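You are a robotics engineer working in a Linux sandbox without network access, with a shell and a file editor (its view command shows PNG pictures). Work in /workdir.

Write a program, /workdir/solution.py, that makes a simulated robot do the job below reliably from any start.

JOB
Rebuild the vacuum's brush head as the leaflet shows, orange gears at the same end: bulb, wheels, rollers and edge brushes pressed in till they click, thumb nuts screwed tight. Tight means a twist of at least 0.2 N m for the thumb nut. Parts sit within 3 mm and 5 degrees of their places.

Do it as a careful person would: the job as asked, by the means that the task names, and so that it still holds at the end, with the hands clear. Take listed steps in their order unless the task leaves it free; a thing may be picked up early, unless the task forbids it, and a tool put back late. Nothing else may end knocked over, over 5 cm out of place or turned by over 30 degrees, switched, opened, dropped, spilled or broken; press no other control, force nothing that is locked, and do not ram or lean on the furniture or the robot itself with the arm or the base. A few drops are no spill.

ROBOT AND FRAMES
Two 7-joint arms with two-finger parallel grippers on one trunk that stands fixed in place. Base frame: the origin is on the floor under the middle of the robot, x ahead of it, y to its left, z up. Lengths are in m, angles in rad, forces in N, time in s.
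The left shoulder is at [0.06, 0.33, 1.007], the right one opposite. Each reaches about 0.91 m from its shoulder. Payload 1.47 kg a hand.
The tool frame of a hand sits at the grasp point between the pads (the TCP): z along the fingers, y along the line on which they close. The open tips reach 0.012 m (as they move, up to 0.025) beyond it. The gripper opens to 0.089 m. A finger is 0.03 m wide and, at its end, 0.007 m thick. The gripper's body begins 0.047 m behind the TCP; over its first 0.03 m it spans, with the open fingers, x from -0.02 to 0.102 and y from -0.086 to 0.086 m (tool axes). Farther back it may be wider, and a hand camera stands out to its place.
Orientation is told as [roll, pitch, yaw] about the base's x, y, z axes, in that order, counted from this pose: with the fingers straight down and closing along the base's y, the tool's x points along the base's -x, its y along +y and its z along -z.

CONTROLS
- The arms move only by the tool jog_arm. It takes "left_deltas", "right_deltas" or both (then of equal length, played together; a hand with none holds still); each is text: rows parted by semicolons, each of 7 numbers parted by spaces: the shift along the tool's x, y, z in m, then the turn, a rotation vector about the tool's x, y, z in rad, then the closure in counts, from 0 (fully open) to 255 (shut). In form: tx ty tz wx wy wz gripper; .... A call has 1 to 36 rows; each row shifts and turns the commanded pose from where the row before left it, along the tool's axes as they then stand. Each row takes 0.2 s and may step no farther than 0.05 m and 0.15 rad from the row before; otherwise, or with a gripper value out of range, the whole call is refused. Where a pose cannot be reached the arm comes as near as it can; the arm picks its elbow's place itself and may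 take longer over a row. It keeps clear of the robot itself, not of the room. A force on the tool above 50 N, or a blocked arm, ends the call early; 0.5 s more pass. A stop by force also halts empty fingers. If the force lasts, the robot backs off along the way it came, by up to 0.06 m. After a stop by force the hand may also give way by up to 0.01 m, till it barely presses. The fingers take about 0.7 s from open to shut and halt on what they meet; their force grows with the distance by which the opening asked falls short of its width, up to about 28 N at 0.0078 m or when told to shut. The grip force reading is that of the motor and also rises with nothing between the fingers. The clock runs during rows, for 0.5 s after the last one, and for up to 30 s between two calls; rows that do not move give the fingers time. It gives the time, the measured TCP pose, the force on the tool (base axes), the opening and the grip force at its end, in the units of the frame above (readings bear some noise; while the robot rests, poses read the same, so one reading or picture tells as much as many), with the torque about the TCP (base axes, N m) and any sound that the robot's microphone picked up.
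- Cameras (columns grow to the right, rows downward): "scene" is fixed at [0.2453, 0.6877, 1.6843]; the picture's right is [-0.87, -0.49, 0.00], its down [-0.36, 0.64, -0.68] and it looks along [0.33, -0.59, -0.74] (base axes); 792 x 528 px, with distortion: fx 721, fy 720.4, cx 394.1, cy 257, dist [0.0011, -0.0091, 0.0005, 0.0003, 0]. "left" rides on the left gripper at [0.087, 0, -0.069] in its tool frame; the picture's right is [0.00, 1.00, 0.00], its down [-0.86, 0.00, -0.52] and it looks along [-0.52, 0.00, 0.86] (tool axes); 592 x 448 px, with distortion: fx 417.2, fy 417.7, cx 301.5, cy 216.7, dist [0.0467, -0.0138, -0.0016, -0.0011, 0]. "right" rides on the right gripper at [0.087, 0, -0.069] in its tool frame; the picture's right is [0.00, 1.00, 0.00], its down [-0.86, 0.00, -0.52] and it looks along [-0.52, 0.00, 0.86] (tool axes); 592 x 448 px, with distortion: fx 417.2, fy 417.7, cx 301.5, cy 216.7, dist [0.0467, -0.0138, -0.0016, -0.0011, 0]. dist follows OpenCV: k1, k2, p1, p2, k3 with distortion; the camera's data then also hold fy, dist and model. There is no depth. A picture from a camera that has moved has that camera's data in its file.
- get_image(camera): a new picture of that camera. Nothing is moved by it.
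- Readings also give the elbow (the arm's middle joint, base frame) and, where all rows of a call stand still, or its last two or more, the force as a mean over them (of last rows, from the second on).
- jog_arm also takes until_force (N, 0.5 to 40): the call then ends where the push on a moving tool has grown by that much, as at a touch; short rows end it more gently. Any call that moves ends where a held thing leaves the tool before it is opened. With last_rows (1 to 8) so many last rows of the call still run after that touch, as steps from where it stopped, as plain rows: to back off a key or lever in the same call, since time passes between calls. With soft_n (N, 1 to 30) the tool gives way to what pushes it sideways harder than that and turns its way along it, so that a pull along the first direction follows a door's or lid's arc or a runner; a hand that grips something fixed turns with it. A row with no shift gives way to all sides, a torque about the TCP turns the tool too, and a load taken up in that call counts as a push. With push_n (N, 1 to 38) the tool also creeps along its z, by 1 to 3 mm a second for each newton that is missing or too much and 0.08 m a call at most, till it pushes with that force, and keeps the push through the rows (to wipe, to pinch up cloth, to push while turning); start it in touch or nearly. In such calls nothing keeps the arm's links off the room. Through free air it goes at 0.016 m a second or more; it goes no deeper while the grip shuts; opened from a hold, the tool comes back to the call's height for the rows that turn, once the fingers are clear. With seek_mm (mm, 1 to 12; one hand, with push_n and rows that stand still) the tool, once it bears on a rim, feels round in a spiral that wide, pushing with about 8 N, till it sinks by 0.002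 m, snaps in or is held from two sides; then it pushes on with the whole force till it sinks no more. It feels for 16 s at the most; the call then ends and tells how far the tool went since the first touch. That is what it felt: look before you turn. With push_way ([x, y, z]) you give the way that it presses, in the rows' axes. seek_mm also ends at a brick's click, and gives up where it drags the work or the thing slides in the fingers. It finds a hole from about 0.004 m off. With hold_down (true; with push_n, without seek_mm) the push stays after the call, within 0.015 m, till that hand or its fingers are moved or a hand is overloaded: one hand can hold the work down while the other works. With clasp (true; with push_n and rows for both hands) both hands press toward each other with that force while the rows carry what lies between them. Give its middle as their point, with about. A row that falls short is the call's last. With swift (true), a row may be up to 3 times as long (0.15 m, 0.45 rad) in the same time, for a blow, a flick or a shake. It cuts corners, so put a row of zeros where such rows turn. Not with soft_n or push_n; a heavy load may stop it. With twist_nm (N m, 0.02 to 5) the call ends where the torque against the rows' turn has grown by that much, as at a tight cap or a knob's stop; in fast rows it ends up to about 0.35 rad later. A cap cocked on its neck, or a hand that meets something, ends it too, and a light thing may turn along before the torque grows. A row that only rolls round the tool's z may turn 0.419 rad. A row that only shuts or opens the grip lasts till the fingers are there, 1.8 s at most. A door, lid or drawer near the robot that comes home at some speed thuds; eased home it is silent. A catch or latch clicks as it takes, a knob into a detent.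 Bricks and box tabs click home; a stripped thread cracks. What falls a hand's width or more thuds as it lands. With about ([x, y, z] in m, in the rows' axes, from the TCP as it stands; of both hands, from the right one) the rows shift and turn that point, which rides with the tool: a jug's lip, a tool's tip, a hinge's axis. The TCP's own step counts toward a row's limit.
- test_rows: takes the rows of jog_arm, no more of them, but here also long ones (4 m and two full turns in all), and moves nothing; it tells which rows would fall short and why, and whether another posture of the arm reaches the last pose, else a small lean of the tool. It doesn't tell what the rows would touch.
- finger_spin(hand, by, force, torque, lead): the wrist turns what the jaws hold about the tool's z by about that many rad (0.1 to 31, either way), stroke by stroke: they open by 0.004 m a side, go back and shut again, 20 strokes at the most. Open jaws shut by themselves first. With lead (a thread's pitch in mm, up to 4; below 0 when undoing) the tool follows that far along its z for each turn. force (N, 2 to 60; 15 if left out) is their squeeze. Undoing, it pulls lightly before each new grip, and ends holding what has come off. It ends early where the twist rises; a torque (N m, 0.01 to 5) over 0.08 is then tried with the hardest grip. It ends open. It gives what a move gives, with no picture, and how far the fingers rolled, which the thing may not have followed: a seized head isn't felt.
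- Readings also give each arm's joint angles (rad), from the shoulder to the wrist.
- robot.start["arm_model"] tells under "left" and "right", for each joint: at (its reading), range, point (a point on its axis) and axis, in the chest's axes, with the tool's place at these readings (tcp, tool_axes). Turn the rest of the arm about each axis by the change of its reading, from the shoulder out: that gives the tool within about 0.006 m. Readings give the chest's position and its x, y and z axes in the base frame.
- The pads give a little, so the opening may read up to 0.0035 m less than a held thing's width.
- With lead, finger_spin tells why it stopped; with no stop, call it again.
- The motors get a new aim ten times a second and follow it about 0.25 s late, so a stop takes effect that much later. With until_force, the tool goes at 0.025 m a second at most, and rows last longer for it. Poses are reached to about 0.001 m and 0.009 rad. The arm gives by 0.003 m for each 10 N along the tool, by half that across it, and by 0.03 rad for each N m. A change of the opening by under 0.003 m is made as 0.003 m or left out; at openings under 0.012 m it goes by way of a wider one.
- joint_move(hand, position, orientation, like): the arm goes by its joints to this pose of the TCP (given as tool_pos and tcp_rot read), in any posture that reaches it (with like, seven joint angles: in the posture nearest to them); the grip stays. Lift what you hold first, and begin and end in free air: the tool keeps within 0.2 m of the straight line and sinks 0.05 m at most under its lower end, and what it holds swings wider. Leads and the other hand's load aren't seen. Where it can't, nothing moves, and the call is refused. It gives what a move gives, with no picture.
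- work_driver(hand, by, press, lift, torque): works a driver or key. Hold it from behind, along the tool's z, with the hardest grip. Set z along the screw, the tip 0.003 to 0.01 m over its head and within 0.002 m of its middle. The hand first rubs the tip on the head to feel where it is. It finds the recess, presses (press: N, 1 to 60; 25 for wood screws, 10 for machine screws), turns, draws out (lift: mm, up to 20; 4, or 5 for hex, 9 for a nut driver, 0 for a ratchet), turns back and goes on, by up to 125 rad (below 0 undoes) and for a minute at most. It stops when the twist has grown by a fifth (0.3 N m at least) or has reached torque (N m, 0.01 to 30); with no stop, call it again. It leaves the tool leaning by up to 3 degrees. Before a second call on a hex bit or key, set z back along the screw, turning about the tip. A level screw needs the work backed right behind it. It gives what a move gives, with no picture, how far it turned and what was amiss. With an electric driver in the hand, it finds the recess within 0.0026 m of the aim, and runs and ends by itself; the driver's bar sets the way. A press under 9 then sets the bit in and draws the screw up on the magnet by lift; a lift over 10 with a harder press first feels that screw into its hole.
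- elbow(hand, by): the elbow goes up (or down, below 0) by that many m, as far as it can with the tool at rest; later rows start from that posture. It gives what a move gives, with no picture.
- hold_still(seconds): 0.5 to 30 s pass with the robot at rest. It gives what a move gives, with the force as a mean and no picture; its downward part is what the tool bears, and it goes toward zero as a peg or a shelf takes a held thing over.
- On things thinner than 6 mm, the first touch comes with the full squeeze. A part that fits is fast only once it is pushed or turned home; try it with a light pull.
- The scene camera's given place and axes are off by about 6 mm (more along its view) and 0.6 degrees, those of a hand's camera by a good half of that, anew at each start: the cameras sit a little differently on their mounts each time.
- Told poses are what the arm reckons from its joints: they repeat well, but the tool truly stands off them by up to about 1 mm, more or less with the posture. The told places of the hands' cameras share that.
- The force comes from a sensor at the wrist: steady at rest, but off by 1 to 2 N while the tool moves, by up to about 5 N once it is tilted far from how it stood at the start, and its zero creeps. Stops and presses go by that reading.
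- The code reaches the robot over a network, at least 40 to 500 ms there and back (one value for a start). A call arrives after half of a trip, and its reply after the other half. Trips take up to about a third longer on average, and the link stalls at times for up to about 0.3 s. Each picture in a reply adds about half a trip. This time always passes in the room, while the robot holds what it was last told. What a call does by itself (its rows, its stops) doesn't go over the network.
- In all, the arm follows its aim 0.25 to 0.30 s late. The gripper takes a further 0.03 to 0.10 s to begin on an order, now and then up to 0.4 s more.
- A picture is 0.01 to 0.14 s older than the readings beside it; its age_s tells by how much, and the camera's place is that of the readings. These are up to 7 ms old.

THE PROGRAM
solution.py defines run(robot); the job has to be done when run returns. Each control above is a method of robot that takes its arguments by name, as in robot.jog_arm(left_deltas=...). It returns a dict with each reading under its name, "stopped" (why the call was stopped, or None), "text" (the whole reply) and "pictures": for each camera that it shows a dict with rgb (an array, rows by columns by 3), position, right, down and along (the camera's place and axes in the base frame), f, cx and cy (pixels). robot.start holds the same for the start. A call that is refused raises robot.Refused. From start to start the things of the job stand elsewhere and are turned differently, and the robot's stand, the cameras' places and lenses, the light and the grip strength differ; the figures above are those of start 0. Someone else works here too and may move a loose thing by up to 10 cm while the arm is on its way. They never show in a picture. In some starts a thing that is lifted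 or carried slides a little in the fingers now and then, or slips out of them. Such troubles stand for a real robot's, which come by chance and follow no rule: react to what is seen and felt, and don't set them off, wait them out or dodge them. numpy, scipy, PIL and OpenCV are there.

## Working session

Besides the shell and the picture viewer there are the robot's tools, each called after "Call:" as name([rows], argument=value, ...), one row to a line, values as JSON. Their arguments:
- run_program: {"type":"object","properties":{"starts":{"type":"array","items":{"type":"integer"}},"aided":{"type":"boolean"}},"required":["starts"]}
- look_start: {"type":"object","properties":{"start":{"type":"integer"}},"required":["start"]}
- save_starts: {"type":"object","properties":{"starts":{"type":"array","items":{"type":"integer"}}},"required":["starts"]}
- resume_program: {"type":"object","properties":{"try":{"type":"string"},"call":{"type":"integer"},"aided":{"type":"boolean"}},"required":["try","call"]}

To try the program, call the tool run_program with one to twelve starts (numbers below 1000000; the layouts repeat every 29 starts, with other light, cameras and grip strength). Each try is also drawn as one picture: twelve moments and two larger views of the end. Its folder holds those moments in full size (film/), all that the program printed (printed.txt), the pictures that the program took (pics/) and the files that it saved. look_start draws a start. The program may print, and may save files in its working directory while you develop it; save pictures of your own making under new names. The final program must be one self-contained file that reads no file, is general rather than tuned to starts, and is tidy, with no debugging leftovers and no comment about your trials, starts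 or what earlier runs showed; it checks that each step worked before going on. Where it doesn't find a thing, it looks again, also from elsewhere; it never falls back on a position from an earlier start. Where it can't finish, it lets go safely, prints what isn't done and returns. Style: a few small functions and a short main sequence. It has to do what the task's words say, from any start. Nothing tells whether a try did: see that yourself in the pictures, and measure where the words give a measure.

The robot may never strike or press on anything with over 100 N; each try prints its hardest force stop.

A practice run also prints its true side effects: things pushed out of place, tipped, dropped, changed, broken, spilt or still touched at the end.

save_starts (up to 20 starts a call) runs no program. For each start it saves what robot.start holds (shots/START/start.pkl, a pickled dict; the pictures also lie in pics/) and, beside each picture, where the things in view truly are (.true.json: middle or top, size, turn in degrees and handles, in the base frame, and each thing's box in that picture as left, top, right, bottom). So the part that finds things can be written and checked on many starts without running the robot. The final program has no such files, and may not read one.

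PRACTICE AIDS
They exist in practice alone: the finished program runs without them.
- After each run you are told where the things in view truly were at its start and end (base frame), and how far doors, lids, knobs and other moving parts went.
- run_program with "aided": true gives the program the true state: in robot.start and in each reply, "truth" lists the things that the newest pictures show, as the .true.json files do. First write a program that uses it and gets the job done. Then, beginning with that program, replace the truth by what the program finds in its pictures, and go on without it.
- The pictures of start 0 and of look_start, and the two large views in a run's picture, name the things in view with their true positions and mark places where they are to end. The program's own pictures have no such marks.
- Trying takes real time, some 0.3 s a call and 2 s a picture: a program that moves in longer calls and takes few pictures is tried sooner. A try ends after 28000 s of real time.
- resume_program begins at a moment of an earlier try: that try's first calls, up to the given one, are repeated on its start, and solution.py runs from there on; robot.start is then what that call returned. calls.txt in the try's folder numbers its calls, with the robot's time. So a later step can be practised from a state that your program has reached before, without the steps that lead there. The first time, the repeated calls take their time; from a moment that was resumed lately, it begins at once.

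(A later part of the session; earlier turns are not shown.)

```bash
cd /workdir; cat src/a_geom.py; cat src/c_view.py
```

```text
import itertools

import cv2
import numpy as np
from scipy.spatial.transform import Rotation

MM = 1e-3
TABLE = 0.75                                 # height of the table top
DOWN = np.diag([-1.0, 1.0, -1.0, 1.0])       # a hand with its fingers straight down
X, Y, Z = range(3)


class Trouble(Exception):
    """A step did not work out."""


# ---------------------------------------------------------------- poses (4 x 4, metres)

def shift(x=0.0, y=0.0, z=0.0):
    pose = np.eye(4)
    pose[:3, 3] = x, y, z
    return pose


def turn(x=0.0, y=0.0, z=0.0):
    pose = np.eye(4)
    pose[:3, :3] = cv2.Rodrigues(np.array([x, y, z], float))[0]
    return pose


def at(x=0.0, y=0.0, z=0.0, yaw=0.0):
    """A pose from millimetres and degrees."""
    return shift(x * MM, y * MM, z * MM) @ turn(z=np.radians(yaw))


def nudge(step):
    return shift(*step[:3]) @ turn(*step[3:])


def steps(pose):
    return np.r_[pose[:3, 3], Rotation.from_matrix(pose[:3, :3]).as_rotvec()]


def inv(pose):
    return np.linalg.inv(pose)


def carry(pose, points):
    return np.asarray(points) @ pose[:3, :3].T + pose[:3, 3]


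def yaw_of(pose):
    return np.arctan2(pose[1, 0], pose[0, 0])


def wrap(angle):
    return (angle + np.pi) % (2 * np.pi) - np.pi


def unit(vectors):
    return vectors / np.maximum(np.linalg.norm(vectors, axis=-1, keepdims=True), 1e-12)


# ---------------------------------------------------------------- shapes (given in mm)

def box(x, y, z):
    """A box from three ranges; a single number means that far to either side."""
    return [("box", np.array([(-r, r) if np.isscalar(r) else sorted(r) for r in (x, y, z)]).T * MM)]


def rod(axis, span, radius, centre=(0, 0, 0), rims=True):
    span = (-span, span) if np.isscalar(span) else span
    middle = np.array(centre, float)
    middle[axis] = np.mean(span)
    return [("rod", (axis, middle * MM, radius * MM, np.ptp(span) / 2 * MM, rims))]


def ball(centre, radius):
    return [("ball", (np.array(centre) * MM, radius * MM))]


def pocket(x, y, half_x, half_y, z, wall):
    """Four walls round an opening."""
    return [solid for s in (-1, 1) for solid in
            box((x + s * half_x, x + s * (half_x + wall)), (y - half_y - wall, y + half_y + wall), z)
            + box((x - half_x, x + half_x), (y + s * half_y, y + s * (half_y + wall)), z)]


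def forks(x, y, apart, half_y, notch, z):
    """Two notched plates for an axle; z is their foot, the notch's floor and their top."""
    return [solid for px in (x - apart, x + apart) for solid in
            box((px - 1.5, px + 1.5), (y - half_y, y + half_y), z[:2])
            + box((px - 1.5, px + 1.5), (y - half_y, y - notch), z[1:])
            + box((px - 1.5, px + 1.5), (y + notch, y + half_y), z[1:])]


def spread(length, pitch):
    count = max(int(length / pitch + 0.637), 1)
    return (np.arange(count) + 0.5) / count


class Shape:
    """Boxes, rods and balls: gives points on their outlines and tells what they hide."""

    def __init__(self, solids, pitch=2.0):
        self.pitch = pitch * MM
        self.boxes = np.array([s for kind, s in solids if kind == "box"]).reshape(-1, 2, 3)
        self.rods = [s for kind, s in solids if kind == "rod"]
        self.balls = [s for kind, s in solids if kind == "ball"]
        edges = [np.zeros((0, 6))] + [self.box_edges(*b) for b in self.boxes]
        self.edges = np.vstack(edges + [self.rod_rims(*r[:4]) for r in self.rods if r[4]])

    def box_edges(self, low, high):
        edges = []
        for axis, a, b in itertools.product(range(3), (low, high), (low, high)):
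            along = low[axis] + spread(high[axis] - low[axis], self.pitch) * (high[axis] - low[axis])
            edge = np.zeros((len(along), 6))
            edge[:, axis], edge[:, axis + 3] = along, 1
            edge[:, (axis + 1) % 3], edge[:, (axis + 2) % 3] = a[(axis + 1) % 3], b[(axis + 2) % 3]
            sides = np.delete(np.eye(3), axis, 0) * 0.05 * MM
            filled = sum(self.holds(edge[:, :3] + s @ sides) * 1 for s in np.array([[1, 1], [1, -1], [-1, 1], [-1, -1]]))
            edges.append(edge[filled % 2 == 1])         # seams within a flat face don't show
        return np.vstack(edges)

    def holds(self, points):
        return ((points[:, None] > self.boxes[:, 0]) & (points[:, None] < self.boxes[:, 1])).all(2).any(1)

    def circle(self, middle, radius, u, v):
        angle = 2 * np.pi * spread(max(2 * np.pi * radius, 8 * self.pitch), self.pitch)[:, None]
        return np.c_[middle + radius * (np.cos(angle) * u + np.sin(angle) * v), np.cos(angle) * v - np.sin(angle) * u]

    def rod_rims(self, axis, middle, radius, half):
        along, u, v = np.roll(np.eye(3), -axis, 0)
        return np.vstack([self.circle(middle + s * half * along, radius, u, v) for s in (-1, 1)])

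    def outline(self, eye):
        """Rows of point and tangent on all edges, with the silhouettes seen from eye."""
        lines = [self.edges]
        for axis, middle, radius, half, _ in self.rods:
            along = np.eye(3)[axis]
            out = (eye - middle) * (1 - along)
            cos = min(radius / max(np.linalg.norm(out), 1e-9), 1)
            line = middle + (2 * spread(2 * half, self.pitch)[:, None] - 1) * half * along
            for side in (-1, 1):
                normal = cos * unit(out) + side * np.sqrt(1 - cos ** 2) * np.cross(along, unit(out))
                lines.append(np.c_[line + radius * normal, np.tile(along, (len(line), 1))])
        for middle, radius in self.balls:
            sight = unit(eye - middle)
            u = unit(np.cross(sight, [0.6, 0.8, 0]))
            lines.append(self.circle(middle, radius, u, np.cross(sight, u)))
        return np.vstack(lines)

    def hides(self, points, eye):
        """Which of the points lie behind the shape, seen from eye."""
        skin, ray = 0.1 * MM, eye - points + 1e-9

        def slab(low, high, start, way):
            a, b = (low - start) / way, (high - start) / way
            return np.minimum(a, b), np.maximum(a, b)

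        def round_span(start, way, radius):
            a, b = (way * way).sum(1), (start * way).sum(1)
            gap = b * b - a * ((start * start).sum(1) - radius ** 2)
            root = np.sqrt(np.abs(gap)) * np.sign(gap)
            return (-b - root) / a, (-b + root) / a

        enter, leave = slab(self.boxes[:, 0] + skin, self.boxes[:, 1] - skin, points[:, None], ray[:, None])
        hidden = (np.maximum(enter.max(2), 0) < np.minimum(leave.min(2), 1)).any(1)
        for axis, middle, radius, half, _ in self.rods:
            across, start = 1 - np.eye(3)[axis], points - middle
            a, b = round_span(start * across, ray * across, radius - skin)
            c, d = slab(skin - half, half - skin, start[:, axis], ray[:, axis])
            hidden |= np.maximum(np.maximum(a, c), 0) < np.minimum(np.minimum(b, d), 1)
        for middle, radius in self.balls:
            a, b = round_span(points - middle, ray, radius - skin)
            hidden |= np.maximum(a, 0) < b
        return hidden


# ---------------------------------------------------------------- pictures and model fitting

MOUNT = np.array([[0, -0.856, -0.517, 0.0867],       # a hand's camera in its tool frame
                  [1, 0, 0, 0],
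                  [0, -0.517, 0.856, -0.0692],
                  [0, 0, 0, 1.0]])


def tip_reach(opening):
    """How far the finger tips stand beyond the TCP."""
    return np.interp(opening, [0, 0.02, 0.04, 0.06, 0.075, 0.089], [0.025, 0.0249, 0.0237, 0.0209, 0.0173, 0.012])


def fingers(opening):
    """The fingers in the tool frame, a little enlarged."""
    inner, tip = opening / 2 / MM, tip_reach(opening) / MM
    return Shape([solid for s in (-1, 1) for solid in
                  box(11, (s * (inner - 1), s * (inner + 8)), (tip - 6, tip + 1))
                  + box(17, (s * (inner - 1), s * (inner + 8)), (tip - 20, tip - 6))
                  + box(17, (s * (inner - 1), s * (inner + 15)), (tip - 40, tip - 17))
                  + box(21, (s * (inner - 1), s * (inner + 32)), (tip - 80, tip - 35))], pitch=100)


class View:
    """A picture with its camera's lens and pose, and the hand that is in the way."""

    def __init__(self, picture, camera, tool=None, opening=None):
        self.rgb = picture["rgb"]
        self.focal = np.array([picture["f"], picture.get("fy", picture["f"])])
        self.centre = np.array([picture["cx"], picture["cy"]])
        self.dist = np.array(picture.get("dist", np.zeros(5)), float)
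        self.camera, self.tool = camera, tool
        self.hand = [] if tool is None else [(fingers(opening), tool)]
        tones = np.log(cv2.GaussianBlur(self.rgb.astype(np.float32), (0, 0), 0.8) + 12)
        grey = tones.mean(2, keepdims=True)
        self.tones = np.dstack([grey, cv2.GaussianBlur(tones - grey, (0, 0), 0.7) * 1.3])

    def pixels(self, points):
        """Where points, given in the camera's frame, are in the picture."""
        x, y = (points[:, :2] / np.maximum(points[:, 2:], 1e-3)).clip(-1.2, 1.2).T
        (k1, k2, p1, p2, k3), r = self.dist, x * x + y * y
        radial = 1 + r * (k1 + r * (k2 + r * k3))
        return self.centre + self.focal * np.c_[x * radial + 2 * p1 * x * y + p2 * (r + 2 * x * x),
                                                y * radial + 2 * p2 * x * y + p1 * (r + 2 * y * y)]

    def inside(self, pixels, border=4):
        return ((pixels > border) & (pixels < np.array(self.rgb.shape[1::-1]) - 1 - border)).all(1)

    def unhidden(self, points, others):
        seen = np.ones(len(points), bool)
        for shape, pose in list(others) + self.hand:
            back = inv(pose)
            seen[seen] = ~shape.hides(carry(back, points[seen]), (back @ self.camera)[:3, 3])
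        return seen

    def outline(self, shape, pose, others=()):
        """The visible outline points of a shape (in its own frame), and their normals in the picture."""
        local = inv(self.camera) @ pose
        lines = shape.outline(inv(local)[:3, 3])
        points = carry(local, lines[:, :3])
        pixels = self.pixels(points)
        way = self.pixels(carry(local, lines[:, :3] + lines[:, 3:] * MM)) - pixels
        keep = self.inside(pixels) & (np.linalg.norm(way, axis=1) * points[:, 2] > 0.3 * MM * self.focal[0])
        keep[keep] = self.unhidden(carry(pose, lines[keep, :3]), [(shape, pose), *others])
        return lines[keep, :3], unit(way[keep, ::-1] * [1, -1])

    def contrast(self, pixels, normals, offsets):
        """The strength of an edge across each normal, at these offsets from each pixel."""
        def tones(out, aside):
            where = (pixels + aside * normals[:, ::-1] * [1, -1])[:, None] + (offsets + out)[:, None] * normals[:, None]
            return cv2.remap(self.tones, where.astype(np.float32), None, cv2.INTER_LINEAR, None, cv2.BORDER_REPLICATE)
        return np.linalg.norm(sum(tones(0.7, aside) - tones(-0.7, aside) for aside in (-1.5, 0, 1.5)), axis=2) / 4.2

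    def nearest_edges(self, pixels, normals, reach):
        """The offset to the likeliest edge along each normal, and how clear that edge is (0 to 1)."""
        offsets = np.arange(-reach - 0.5, reach + 0.6, 0.5)
        contrast = self.contrast(pixels, normals, offsets)
        before, middle, after = contrast[:, :-2], contrast[:, 1:-1], contrast[:, 2:]
        clear = (middle >= before) * (middle > after) * middle ** 2 / (middle ** 2 + 0.05 ** 2)
        best = np.arange(len(pixels)), (clear * np.exp(-(offsets[1:-1] / reach) ** 2)).argmax(1)
        bend = np.maximum(2 * middle - before - after, 1e-9)[best]
        return offsets[1:-1][best[1]] + (0.25 * (after - before)[best] / bend).clip(-0.5, 0.5), clear[best]
```

```bash
cd /workdir; cat dev/base.py dev/base2.py; cat dev/models0.py
```

```text
import numpy as np, cv2, pickle, json
from scipy.spatial.transform import Rotation as Rot
DOWN = np.diag([-1., 1., -1.])
def rz(a): return Rot.from_rotvec([0,0,a]).as_matrix()
def ry(a): return Rot.from_rotvec([0,a,0]).as_matrix()
def rx(a): return Rot.from_rotvec([a,0,0]).as_matrix()
CAM_AT=np.array([0.087,0,-0.069])
CAM_AX=np.array([[0,1,0],[-0.8556,0,-0.5177],[-0.5177,0,0.8556]])
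class Bot:
    def __init__(s,robot):
        s.r=robot; s.last=robot.start; s.grip={'left':0,'right':0}; s.n=0; s.log=[]
    def pose(s,h):
        return np.array(s.last[h+'_tool_pos'],float), Rot.from_euler('xyz',s.last[h+'_tcp_rot']).as_matrix()@DOWN
    def rows(s,h,p,R,grip=None,step=0.04,turn=0.12,start=None):
        p0,R0=start or s.pose(h)
        g=s.grip[h] if grip is None else grip
        w=Rot.from_matrix(R0.T@R).as_rotvec()
        n=max(1,int(np.ceil(max(np.linalg.norm(p-p0)/step,np.linalg.norm(w)/turn))))
        out=[];Rc=R0
        for i in range(n):
            out.append([*(Rc.T@(p-p0)/n),*(w/n),g]); Rc=Rc@Rot.from_rotvec(w/n).as_matrix()
        return out
    def jog(s,h,rows,**k):
        for i in range(0,len(rows),36):
            t=';'.join(' '.join('%.6f'%x for x in r[:6])+' %d'%r[6] for r in rows[i:i+36])
            s.last=s.r.jog_arm(**{h+'_deltas':t},**k)
            if s.last['stopped']: break
        s.grip[h]=rows[-1][6]
        return s.last
    def move(s,h,p,R,grip=None,step=0.04,turn=0.12,**k):
        p=np.array(p,float)
        r=s.jog(h,s.rows(h,p,R,grip,step,turn),**k)
        q,Q=s.pose(h)
        print('move',h,np.round(p,4),'err mm',np.round((q-p)*1e3,1),'rot',np.round(Rot.from_matrix(Q@R.T).as_rotvec(),3),r['stopped'],r[h+'_wrist_force'],list(r['pictures']) if r.get('pictures') else None)
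        return r
    def campose(s,c,along,right):
        along=np.array(along,float);along/=np.linalg.norm(along)
        right=np.array(right,float);right-=along*(right@along);right/=np.linalg.norm(right)
        A=np.array([right,np.cross(along,right),along])
        R=A.T@CAM_AX
        return np.array(c)-R@CAM_AT,R
    def shot(s,cam,name):
        r=s.r.get_image(camera=cam); p=r['pictures'][cam]
        pickle.dump(dict(pic=p,truth=r.get('truth'),read={k:v for k,v in s.last.items() if k not in('pictures','truth','arm_model')}),open(name+'.pkl','wb'))
        cv2.imwrite(name+'.png',p['rgb'][...,::-1])
        return p
class Kin:
    def __init__(s,start,h):
        m=start['arm_model'][h]
        s.at=np.array(m['at']);s.rng=np.array(m['range']);s.pt=np.array(m['point'])+[0,0,start['chest position'][2]];s.ax=np.array(m['axis'],float)
        s.ax/=np.linalg.norm(s.ax,axis=1)[:,None]
        s.tcp=np.array(m['tcp'])+[0,0,start['chest position'][2]];s.R=Rot.from_matrix(np.array(m['tool_axes']).T).as_matrix()
    def fk(s,q):
        R=np.eye(3);t=np.zeros(3);A=[];P=[]
        Rs=Rot.from_rotvec(s.ax*(q-s.at)[:,None]).as_matrix()
        for i in range(7):
            A.append(R@s.ax[i]);P.append(R@s.pt[i]+t)
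            t=t+R@(s.pt[i]-Rs[i]@s.pt[i]);R=R@Rs[i]
        p=R@s.tcp+t;A=np.array(A);P=np.array(P)
        return p,R@s.R,np.vstack([np.cross(A,p-P).T,A.T]),P
    def ik(s,p,R,q,n=60):
        q=np.array(q,float)
        for i in range(n):
            a,B,J,_=s.fk(q)
            e=np.r_[p-a,Rot.from_matrix(R@B.T).as_rotvec()]
            J=np.vstack([J,[0,0,1,0,0,0,0]]);e=np.r_[e,-q[2]]
            d=np.linalg.solve(J.T@J+1e-4*np.eye(7),J.T@e)
            q+=d*min(1,0.5/max(np.abs(d).max(),1e-9))
            if np.abs(e).max()<1e-5:break
        return q,np.abs(e).max()
SH={'left':np.array([0.06,0.33,1.007]),'right':np.array([0.06,-0.33,1.007])}
def rv(v): return Rot.from_rotvec(v).as_matrix()
def hand_rot(yaw,tilt=(0,0)): return rv([tilt[0],tilt[1],0])@rz(yaw)@DOWN
def split(R):
    z=R[:,2];ax=np.cross([0,0,-1.],z);s=np.linalg.norm(ax)
    t=ax/s*np.arctan2(s,-z[2]) if s>1e-9 else np.zeros(3)
    Y=rv(-t)@R@DOWN
    return np.arctan2(Y[1,0],Y[0,0]),t[:2]
def extra(r): return [(k,v) for k,v in r.items() if not k.startswith(('left_','right_','chest','text','truth','stopped','pictures','arm_model')) and k!='t' and 'allow' not in k]
class Arm:
    def __init__(s,robot,h):
        s.r=robot;s.h=h;s.k=Kin(robot.start,h);s.last=robot.start;s.g=0;s.cmd=s.pose()
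    def pose(s): return np.array(s.last[s.h+'_tool_pos'],float), Rot.from_euler('xyz',s.last[s.h+'_tcp_rot']).as_matrix()@DOWN
    def get(s,n): return s.last[s.h+'_'+n]
    def show(s,tag=''):
        r=s.last
        print(tag,r['t'],s.get('tool_pos'),s.get('tcp_rot'),'F',s.get('wrist_force'),'T',s.get('ft_torque'),'w',s.get('gripper_width'),s.get('finger_force'),'q',np.round(s.get('joint angles'),2).tolist(),(r['stopped'] or '')[:70],extra(r) or '')
    def yaw(s,p,R):
        az=np.arctan2(*(p-SH[s.h])[1::-1]);y,t=split(R)
        return az+(y-az)%(2*np.pi),t
    def solve(s,p,R):
        az=np.arctan2(*(p-SH[s.h])[1::-1]);y,t=s.yaw(p,R);sg=-1 if s.h=='left' else 1
        q,e=s.k.ik(p,R,[sg*az,0.6,0,1.5,0,0.9,-sg*(y-az-np.pi)])
        ok=e<1e-3 and q[3]>0.62 and abs(q[6])<2.8 and (q>s.k.rng[:,0]+0.1).all() and (q<s.k.rng[:,1]-0.1).all()
        return q,ok
    def home(s,p,R):
        p=np.array(p,float);q,ok=s.solve(p,R)
        s.last=s.r.joint_move(hand=s.h,position=p.tolist(),orientation=Rot.from_matrix(R@DOWN).as_euler('xyz').tolist(),like=q.tolist());s.cmd=(p,R)
    def go(s,*way,g=None,step=0.04,turn=0.14,**k):
        if g is not None: s.g=g
        rows=[];poses=[]
        p0,R0=s.cmd
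        for p,R in way:
            p=np.array(p,float)
            y0,t0=s.yaw(p0,R0);y1,t1=s.yaw(p,R)
            n=max(1,int(np.ceil(max(np.linalg.norm(p-p0)/step,(abs(y1-y0)+np.linalg.norm(t1-t0))/turn))))
            a=p0
            for i in range(1,n+1):
                f=i/n;q=a+(p-a)*f;Q=hand_rot(y0+(y1-y0)*f,t0+(t1-t0)*f)
                rows.append([*(R0.T@(q-p0)),*Rot.from_matrix(R0.T@Q).as_rotvec(),s.g]);poses.append((q,Q));p0,R0=q,Q
        for i in range(0,len(rows),36):
            t=';'.join(' '.join('%.6f'%x for x in r[:6])+' %d'%r[6] for r in rows[i:i+36])
            s.last=s.r.jog_arm(**{s.h+'_deltas':t},**k)
            s.cmd=poses[min(i+35,len(rows)-1)]
            if s.last['stopped'] or any('out of reach' in k for k in s.last): s.cmd=s.pose();s.show('STOP');break
        return s.last
    def by(s,d,**k): return s.go((s.cmd[0]+d,s.cmd[1]),**k)
    def grip(s,w): return s.by(np.zeros(3),g=int(round(np.clip(255*(1-w/0.089),0,255))))
    def shot(s,name,cam=None):
        cam=cam or s.h
        r=s.r.get_image(camera=cam); p=r['pictures'][cam]
        pickle.dump(dict(pic=p,hand=cam,truth=r.get('truth'),read={k:v for k,v in s.last.items() if k not in('pictures','truth','arm_model')}),open(name+'.pkl','wb'))
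        cv2.imwrite(name+'.png',p['rgb'][...,::-1])
        return p
    def viewpose(s,T,d,R):
        v=R@CAM_AX.T@np.array([0,-0.12,1.])
        return np.array(T)-v/np.linalg.norm(v)*d-R@CAM_AT,R
def shell_(p):
    s=box(p['sx'],p['sy'],(0,p['floor']))
    H=(p['floor'],p['top']);w=p['wall']
    s+=box(p['sx'],(p['sy']-w,p['sy']),H)
    for g in(-1,1):
        s+=box((g*(p['sx']-w),g*p['sx']),p['sy'],H)
        s+=box((g*p['gate'],g*p['sx']),(-p['sy'],-p['sy']+w),H)
        s+=box((g*p['gate'],g*p['chx']),(p['chy']-w,p['chy']),H)+box((g*(p['chx']-w),g*p['chx']),(-p['sy'],p['chy']),H)
        s+=box((g*p['sx'],g*144),p['by'],(p['b0'],p['b1']))
        s+=pocket(g*p['bx'],p['bY'],p['bhx'],p['bhy'],(p['floor'],p['btop']),p['pw'])
        s+=forks(g*p['wx'],p['wy'],p['wa'],p['wh'],p['wn'],(p['floor'],p['wz1'],p['wz2']))
        s+=rod(Z,(p['floor'],p['boss']),p['bossr'],(g*p['stx'],p['sty'],0))+rod(Z,(p['boss'],p['stud']),p['studr'],(g*p['stx'],p['sty'],0))
    s+=pocket(p['mx'],p['my'],p['mhx'],p['mhy'],(p['floor'],p['mtop']),p['pw'])
    s+=box((p['cx']-p['chx2'],p['cx']+p['chx2']),(p['cy']-p['chy2'],p['cy']+p['chy2']),(p['floor'],p['ctop']))
    s+=rod(Z,(p['floor'],p['ltop']),p['lr'],(p['lx'],p['ly'],0))
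    s+=forks(p['ix'],p['iy'],p['ia'],p['ih'],p['in'],(p['floor'],p['iz1'],p['iz2']))
    return s
SHELL0=dict(sx=140,sy=95,floor=3.5,top=43.5,wall=3,gate=47,chx=55,chy=-85,by=85,b0=5,b1=20,bx=119,bY=-32,bhx=7.5,bhy=14.5,btop=19,pw=2.3,wx=115,wy=67.5,wa=9.5,wh=7.5,wn=3.5,wz1=38,wz2=47,
 boss=43.5,bossr=6.5,stx=50,sty=73,stud=59.5,studr=2.8,mx=50,my=26,mhx=36,mhy=19.5,mtop=18,cx=-50,cy=30,chx2=33.5,chy2=4.2,ctop=14,lx=0,ly=-68,lr=9,ltop=13,ix=101.5,iy=-1.5,ia=8,ih=7.5,iz1=22,iz2=31);SHELL0['in']=3.5
def plate_(p):
    T=(0,p['t']);s=box(p['sx'],(-95,p['w0']),T)+box(p['sx'],(p['w1'],p['cy']),T)+box(p['cx'],(p['cy'],p['hy']-p['hh']),T)+box(p['cx'],(p['hy']+p['hh'],p['sy']),T)+box(p['hx']-p['hh'],(p['cy'],p['sy']),T)
    for g in(-1,1):
        s+=box((g*p['wx'],g*p['sx']),(-95,p['cy']),T)+box((g*(p['hx']+p['hh']),g*p['cx']),(p['cy'],p['sy']),T)
        s+=pocket(g*p['bx'],p['by'],p['bhx'],p['bhy'],(p['t'],p['btop']),p['pw'])
        s+=forks(g*p['rx'],p['ry'],p['ra'],p['rh'],p['rn'],(p['t'],p['rz1'],p['rz2']))
    s+=pocket(0,p['qy'],p['qhx'],p['qhy'],(p['t'],p['qtop']),p['pw'])
    return s
PLATE0=dict(t=3,sx=140,sy=95,w0=-55,w1=-11.5,cy=41,cx=97,hx=50,hy=73,hh=3.6,wx=111,bx=127,by=-33,bhx=7.2,bhy=16.2,btop=13,pw=2.3,rx=75,ry=-75,ra=15,rh=6.5,rn=3,rz1=10,rz2=17,qy=3,qhx=61,qhy=3,qtop=14)
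def tray_(p):
    return pocket(0,0,p['hx']-p['w'],p['hy']-p['w'],(0,p['top']),p['w'])+box(p['hx'],p['hy'],(0,4))
BLUE0=dict(hx=125,hy=165,w=3.5,top=10);GREY0=dict(hx=150,hy=161,w=3.5,top=10)
PARTS0={
 'board':(lambda p:box(p['hx'],p['hy'],p['hz']),dict(hx=30,hy=0.9,hz=19)),
 'lens':(lambda p:box(p['hx'],p['hy'],p['hz']),dict(hx=51.5,hy=1.5,hz=20)),
 'squeegee':(lambda p:box(p['hx'],p['hy'],p['hz']),dict(hx=60,hy=2,hz=10.5)),
 'block':(lambda p:box(p['hx'],p['hy'],(-20,p['nz']))+box(p['hx'],(p['n'],p['hy']),(p['nz'],20))+box(p['hx'],(-p['n'],-p['hy']),(p['nz'],20)),dict(hx=6,hy=13,nz=9,n=5)),
 'bulb':(lambda p:rod(Z,(p['z0'],16-p['r']),p['r'],rims=False)+ball((0,0,16-p['r']),p['r'])+ball((0,0,p['z0']),p['r'])+rod(Z,(-16,-5),p['b']),dict(z0=1,r=7,b=4.5)),
 'idler':(lambda p:rod(X,p['h'],p['r'])+rod(X,p['ah'],p['ar']),dict(h=5,r=14.3,ah=12,ar=2.5)),
 'wheel':(lambda p:rod(X,p['h'],p['r'])+rod(X,p['ah'],p['ar'])+rod(X,p['h']+0.4,p['hr']),dict(h=7,r=23,ah=13,ar=2.5,hr=12)),
 'roller':(lambda p:rod(X,p['h'],p['r'])+rod(X,p['ah'],p['ar']),dict(h=12.5,r=8.3,ah=18,ar=2)),
 'motor':(lambda p:rod(X,(-35,p['cap']),p['r']+0.2)+rod(X,(p['cap'],p['e']),p['r'])+rod(X,(p['e'],p['g0']),2)+rod(X,(p['g0'],p['g1']),p['gr']),dict(cap=-27,r=18,e=35,g0=46,g1=57,gr=10)),
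 'roll':(lambda p:rod(X,(p['b0'],p['g0']),p['r'])+rod(X,(p['g0'],p['g1']),p['gr'])+rod(X,123.5,p['ar']),dict(b0=-108,g0=98,g1=110,r=17,gr=17.5,ar=4)),
 'nut':(lambda p:rod(Z,p['h'],p['r'])+rod(Z,(p['h']-0.1,p['h']+.05),p['hr']),dict(h=6.2,r=12.8,hr=3)),
 'brush':(lambda p:box(p['hx'],p['hy'],(-9.5,p['z']))+box(p['bx'],p['by'],(p['z'],9.5)),dict(hx=6,hy=15,z=5.5,bx=4,by=13)),
}
```

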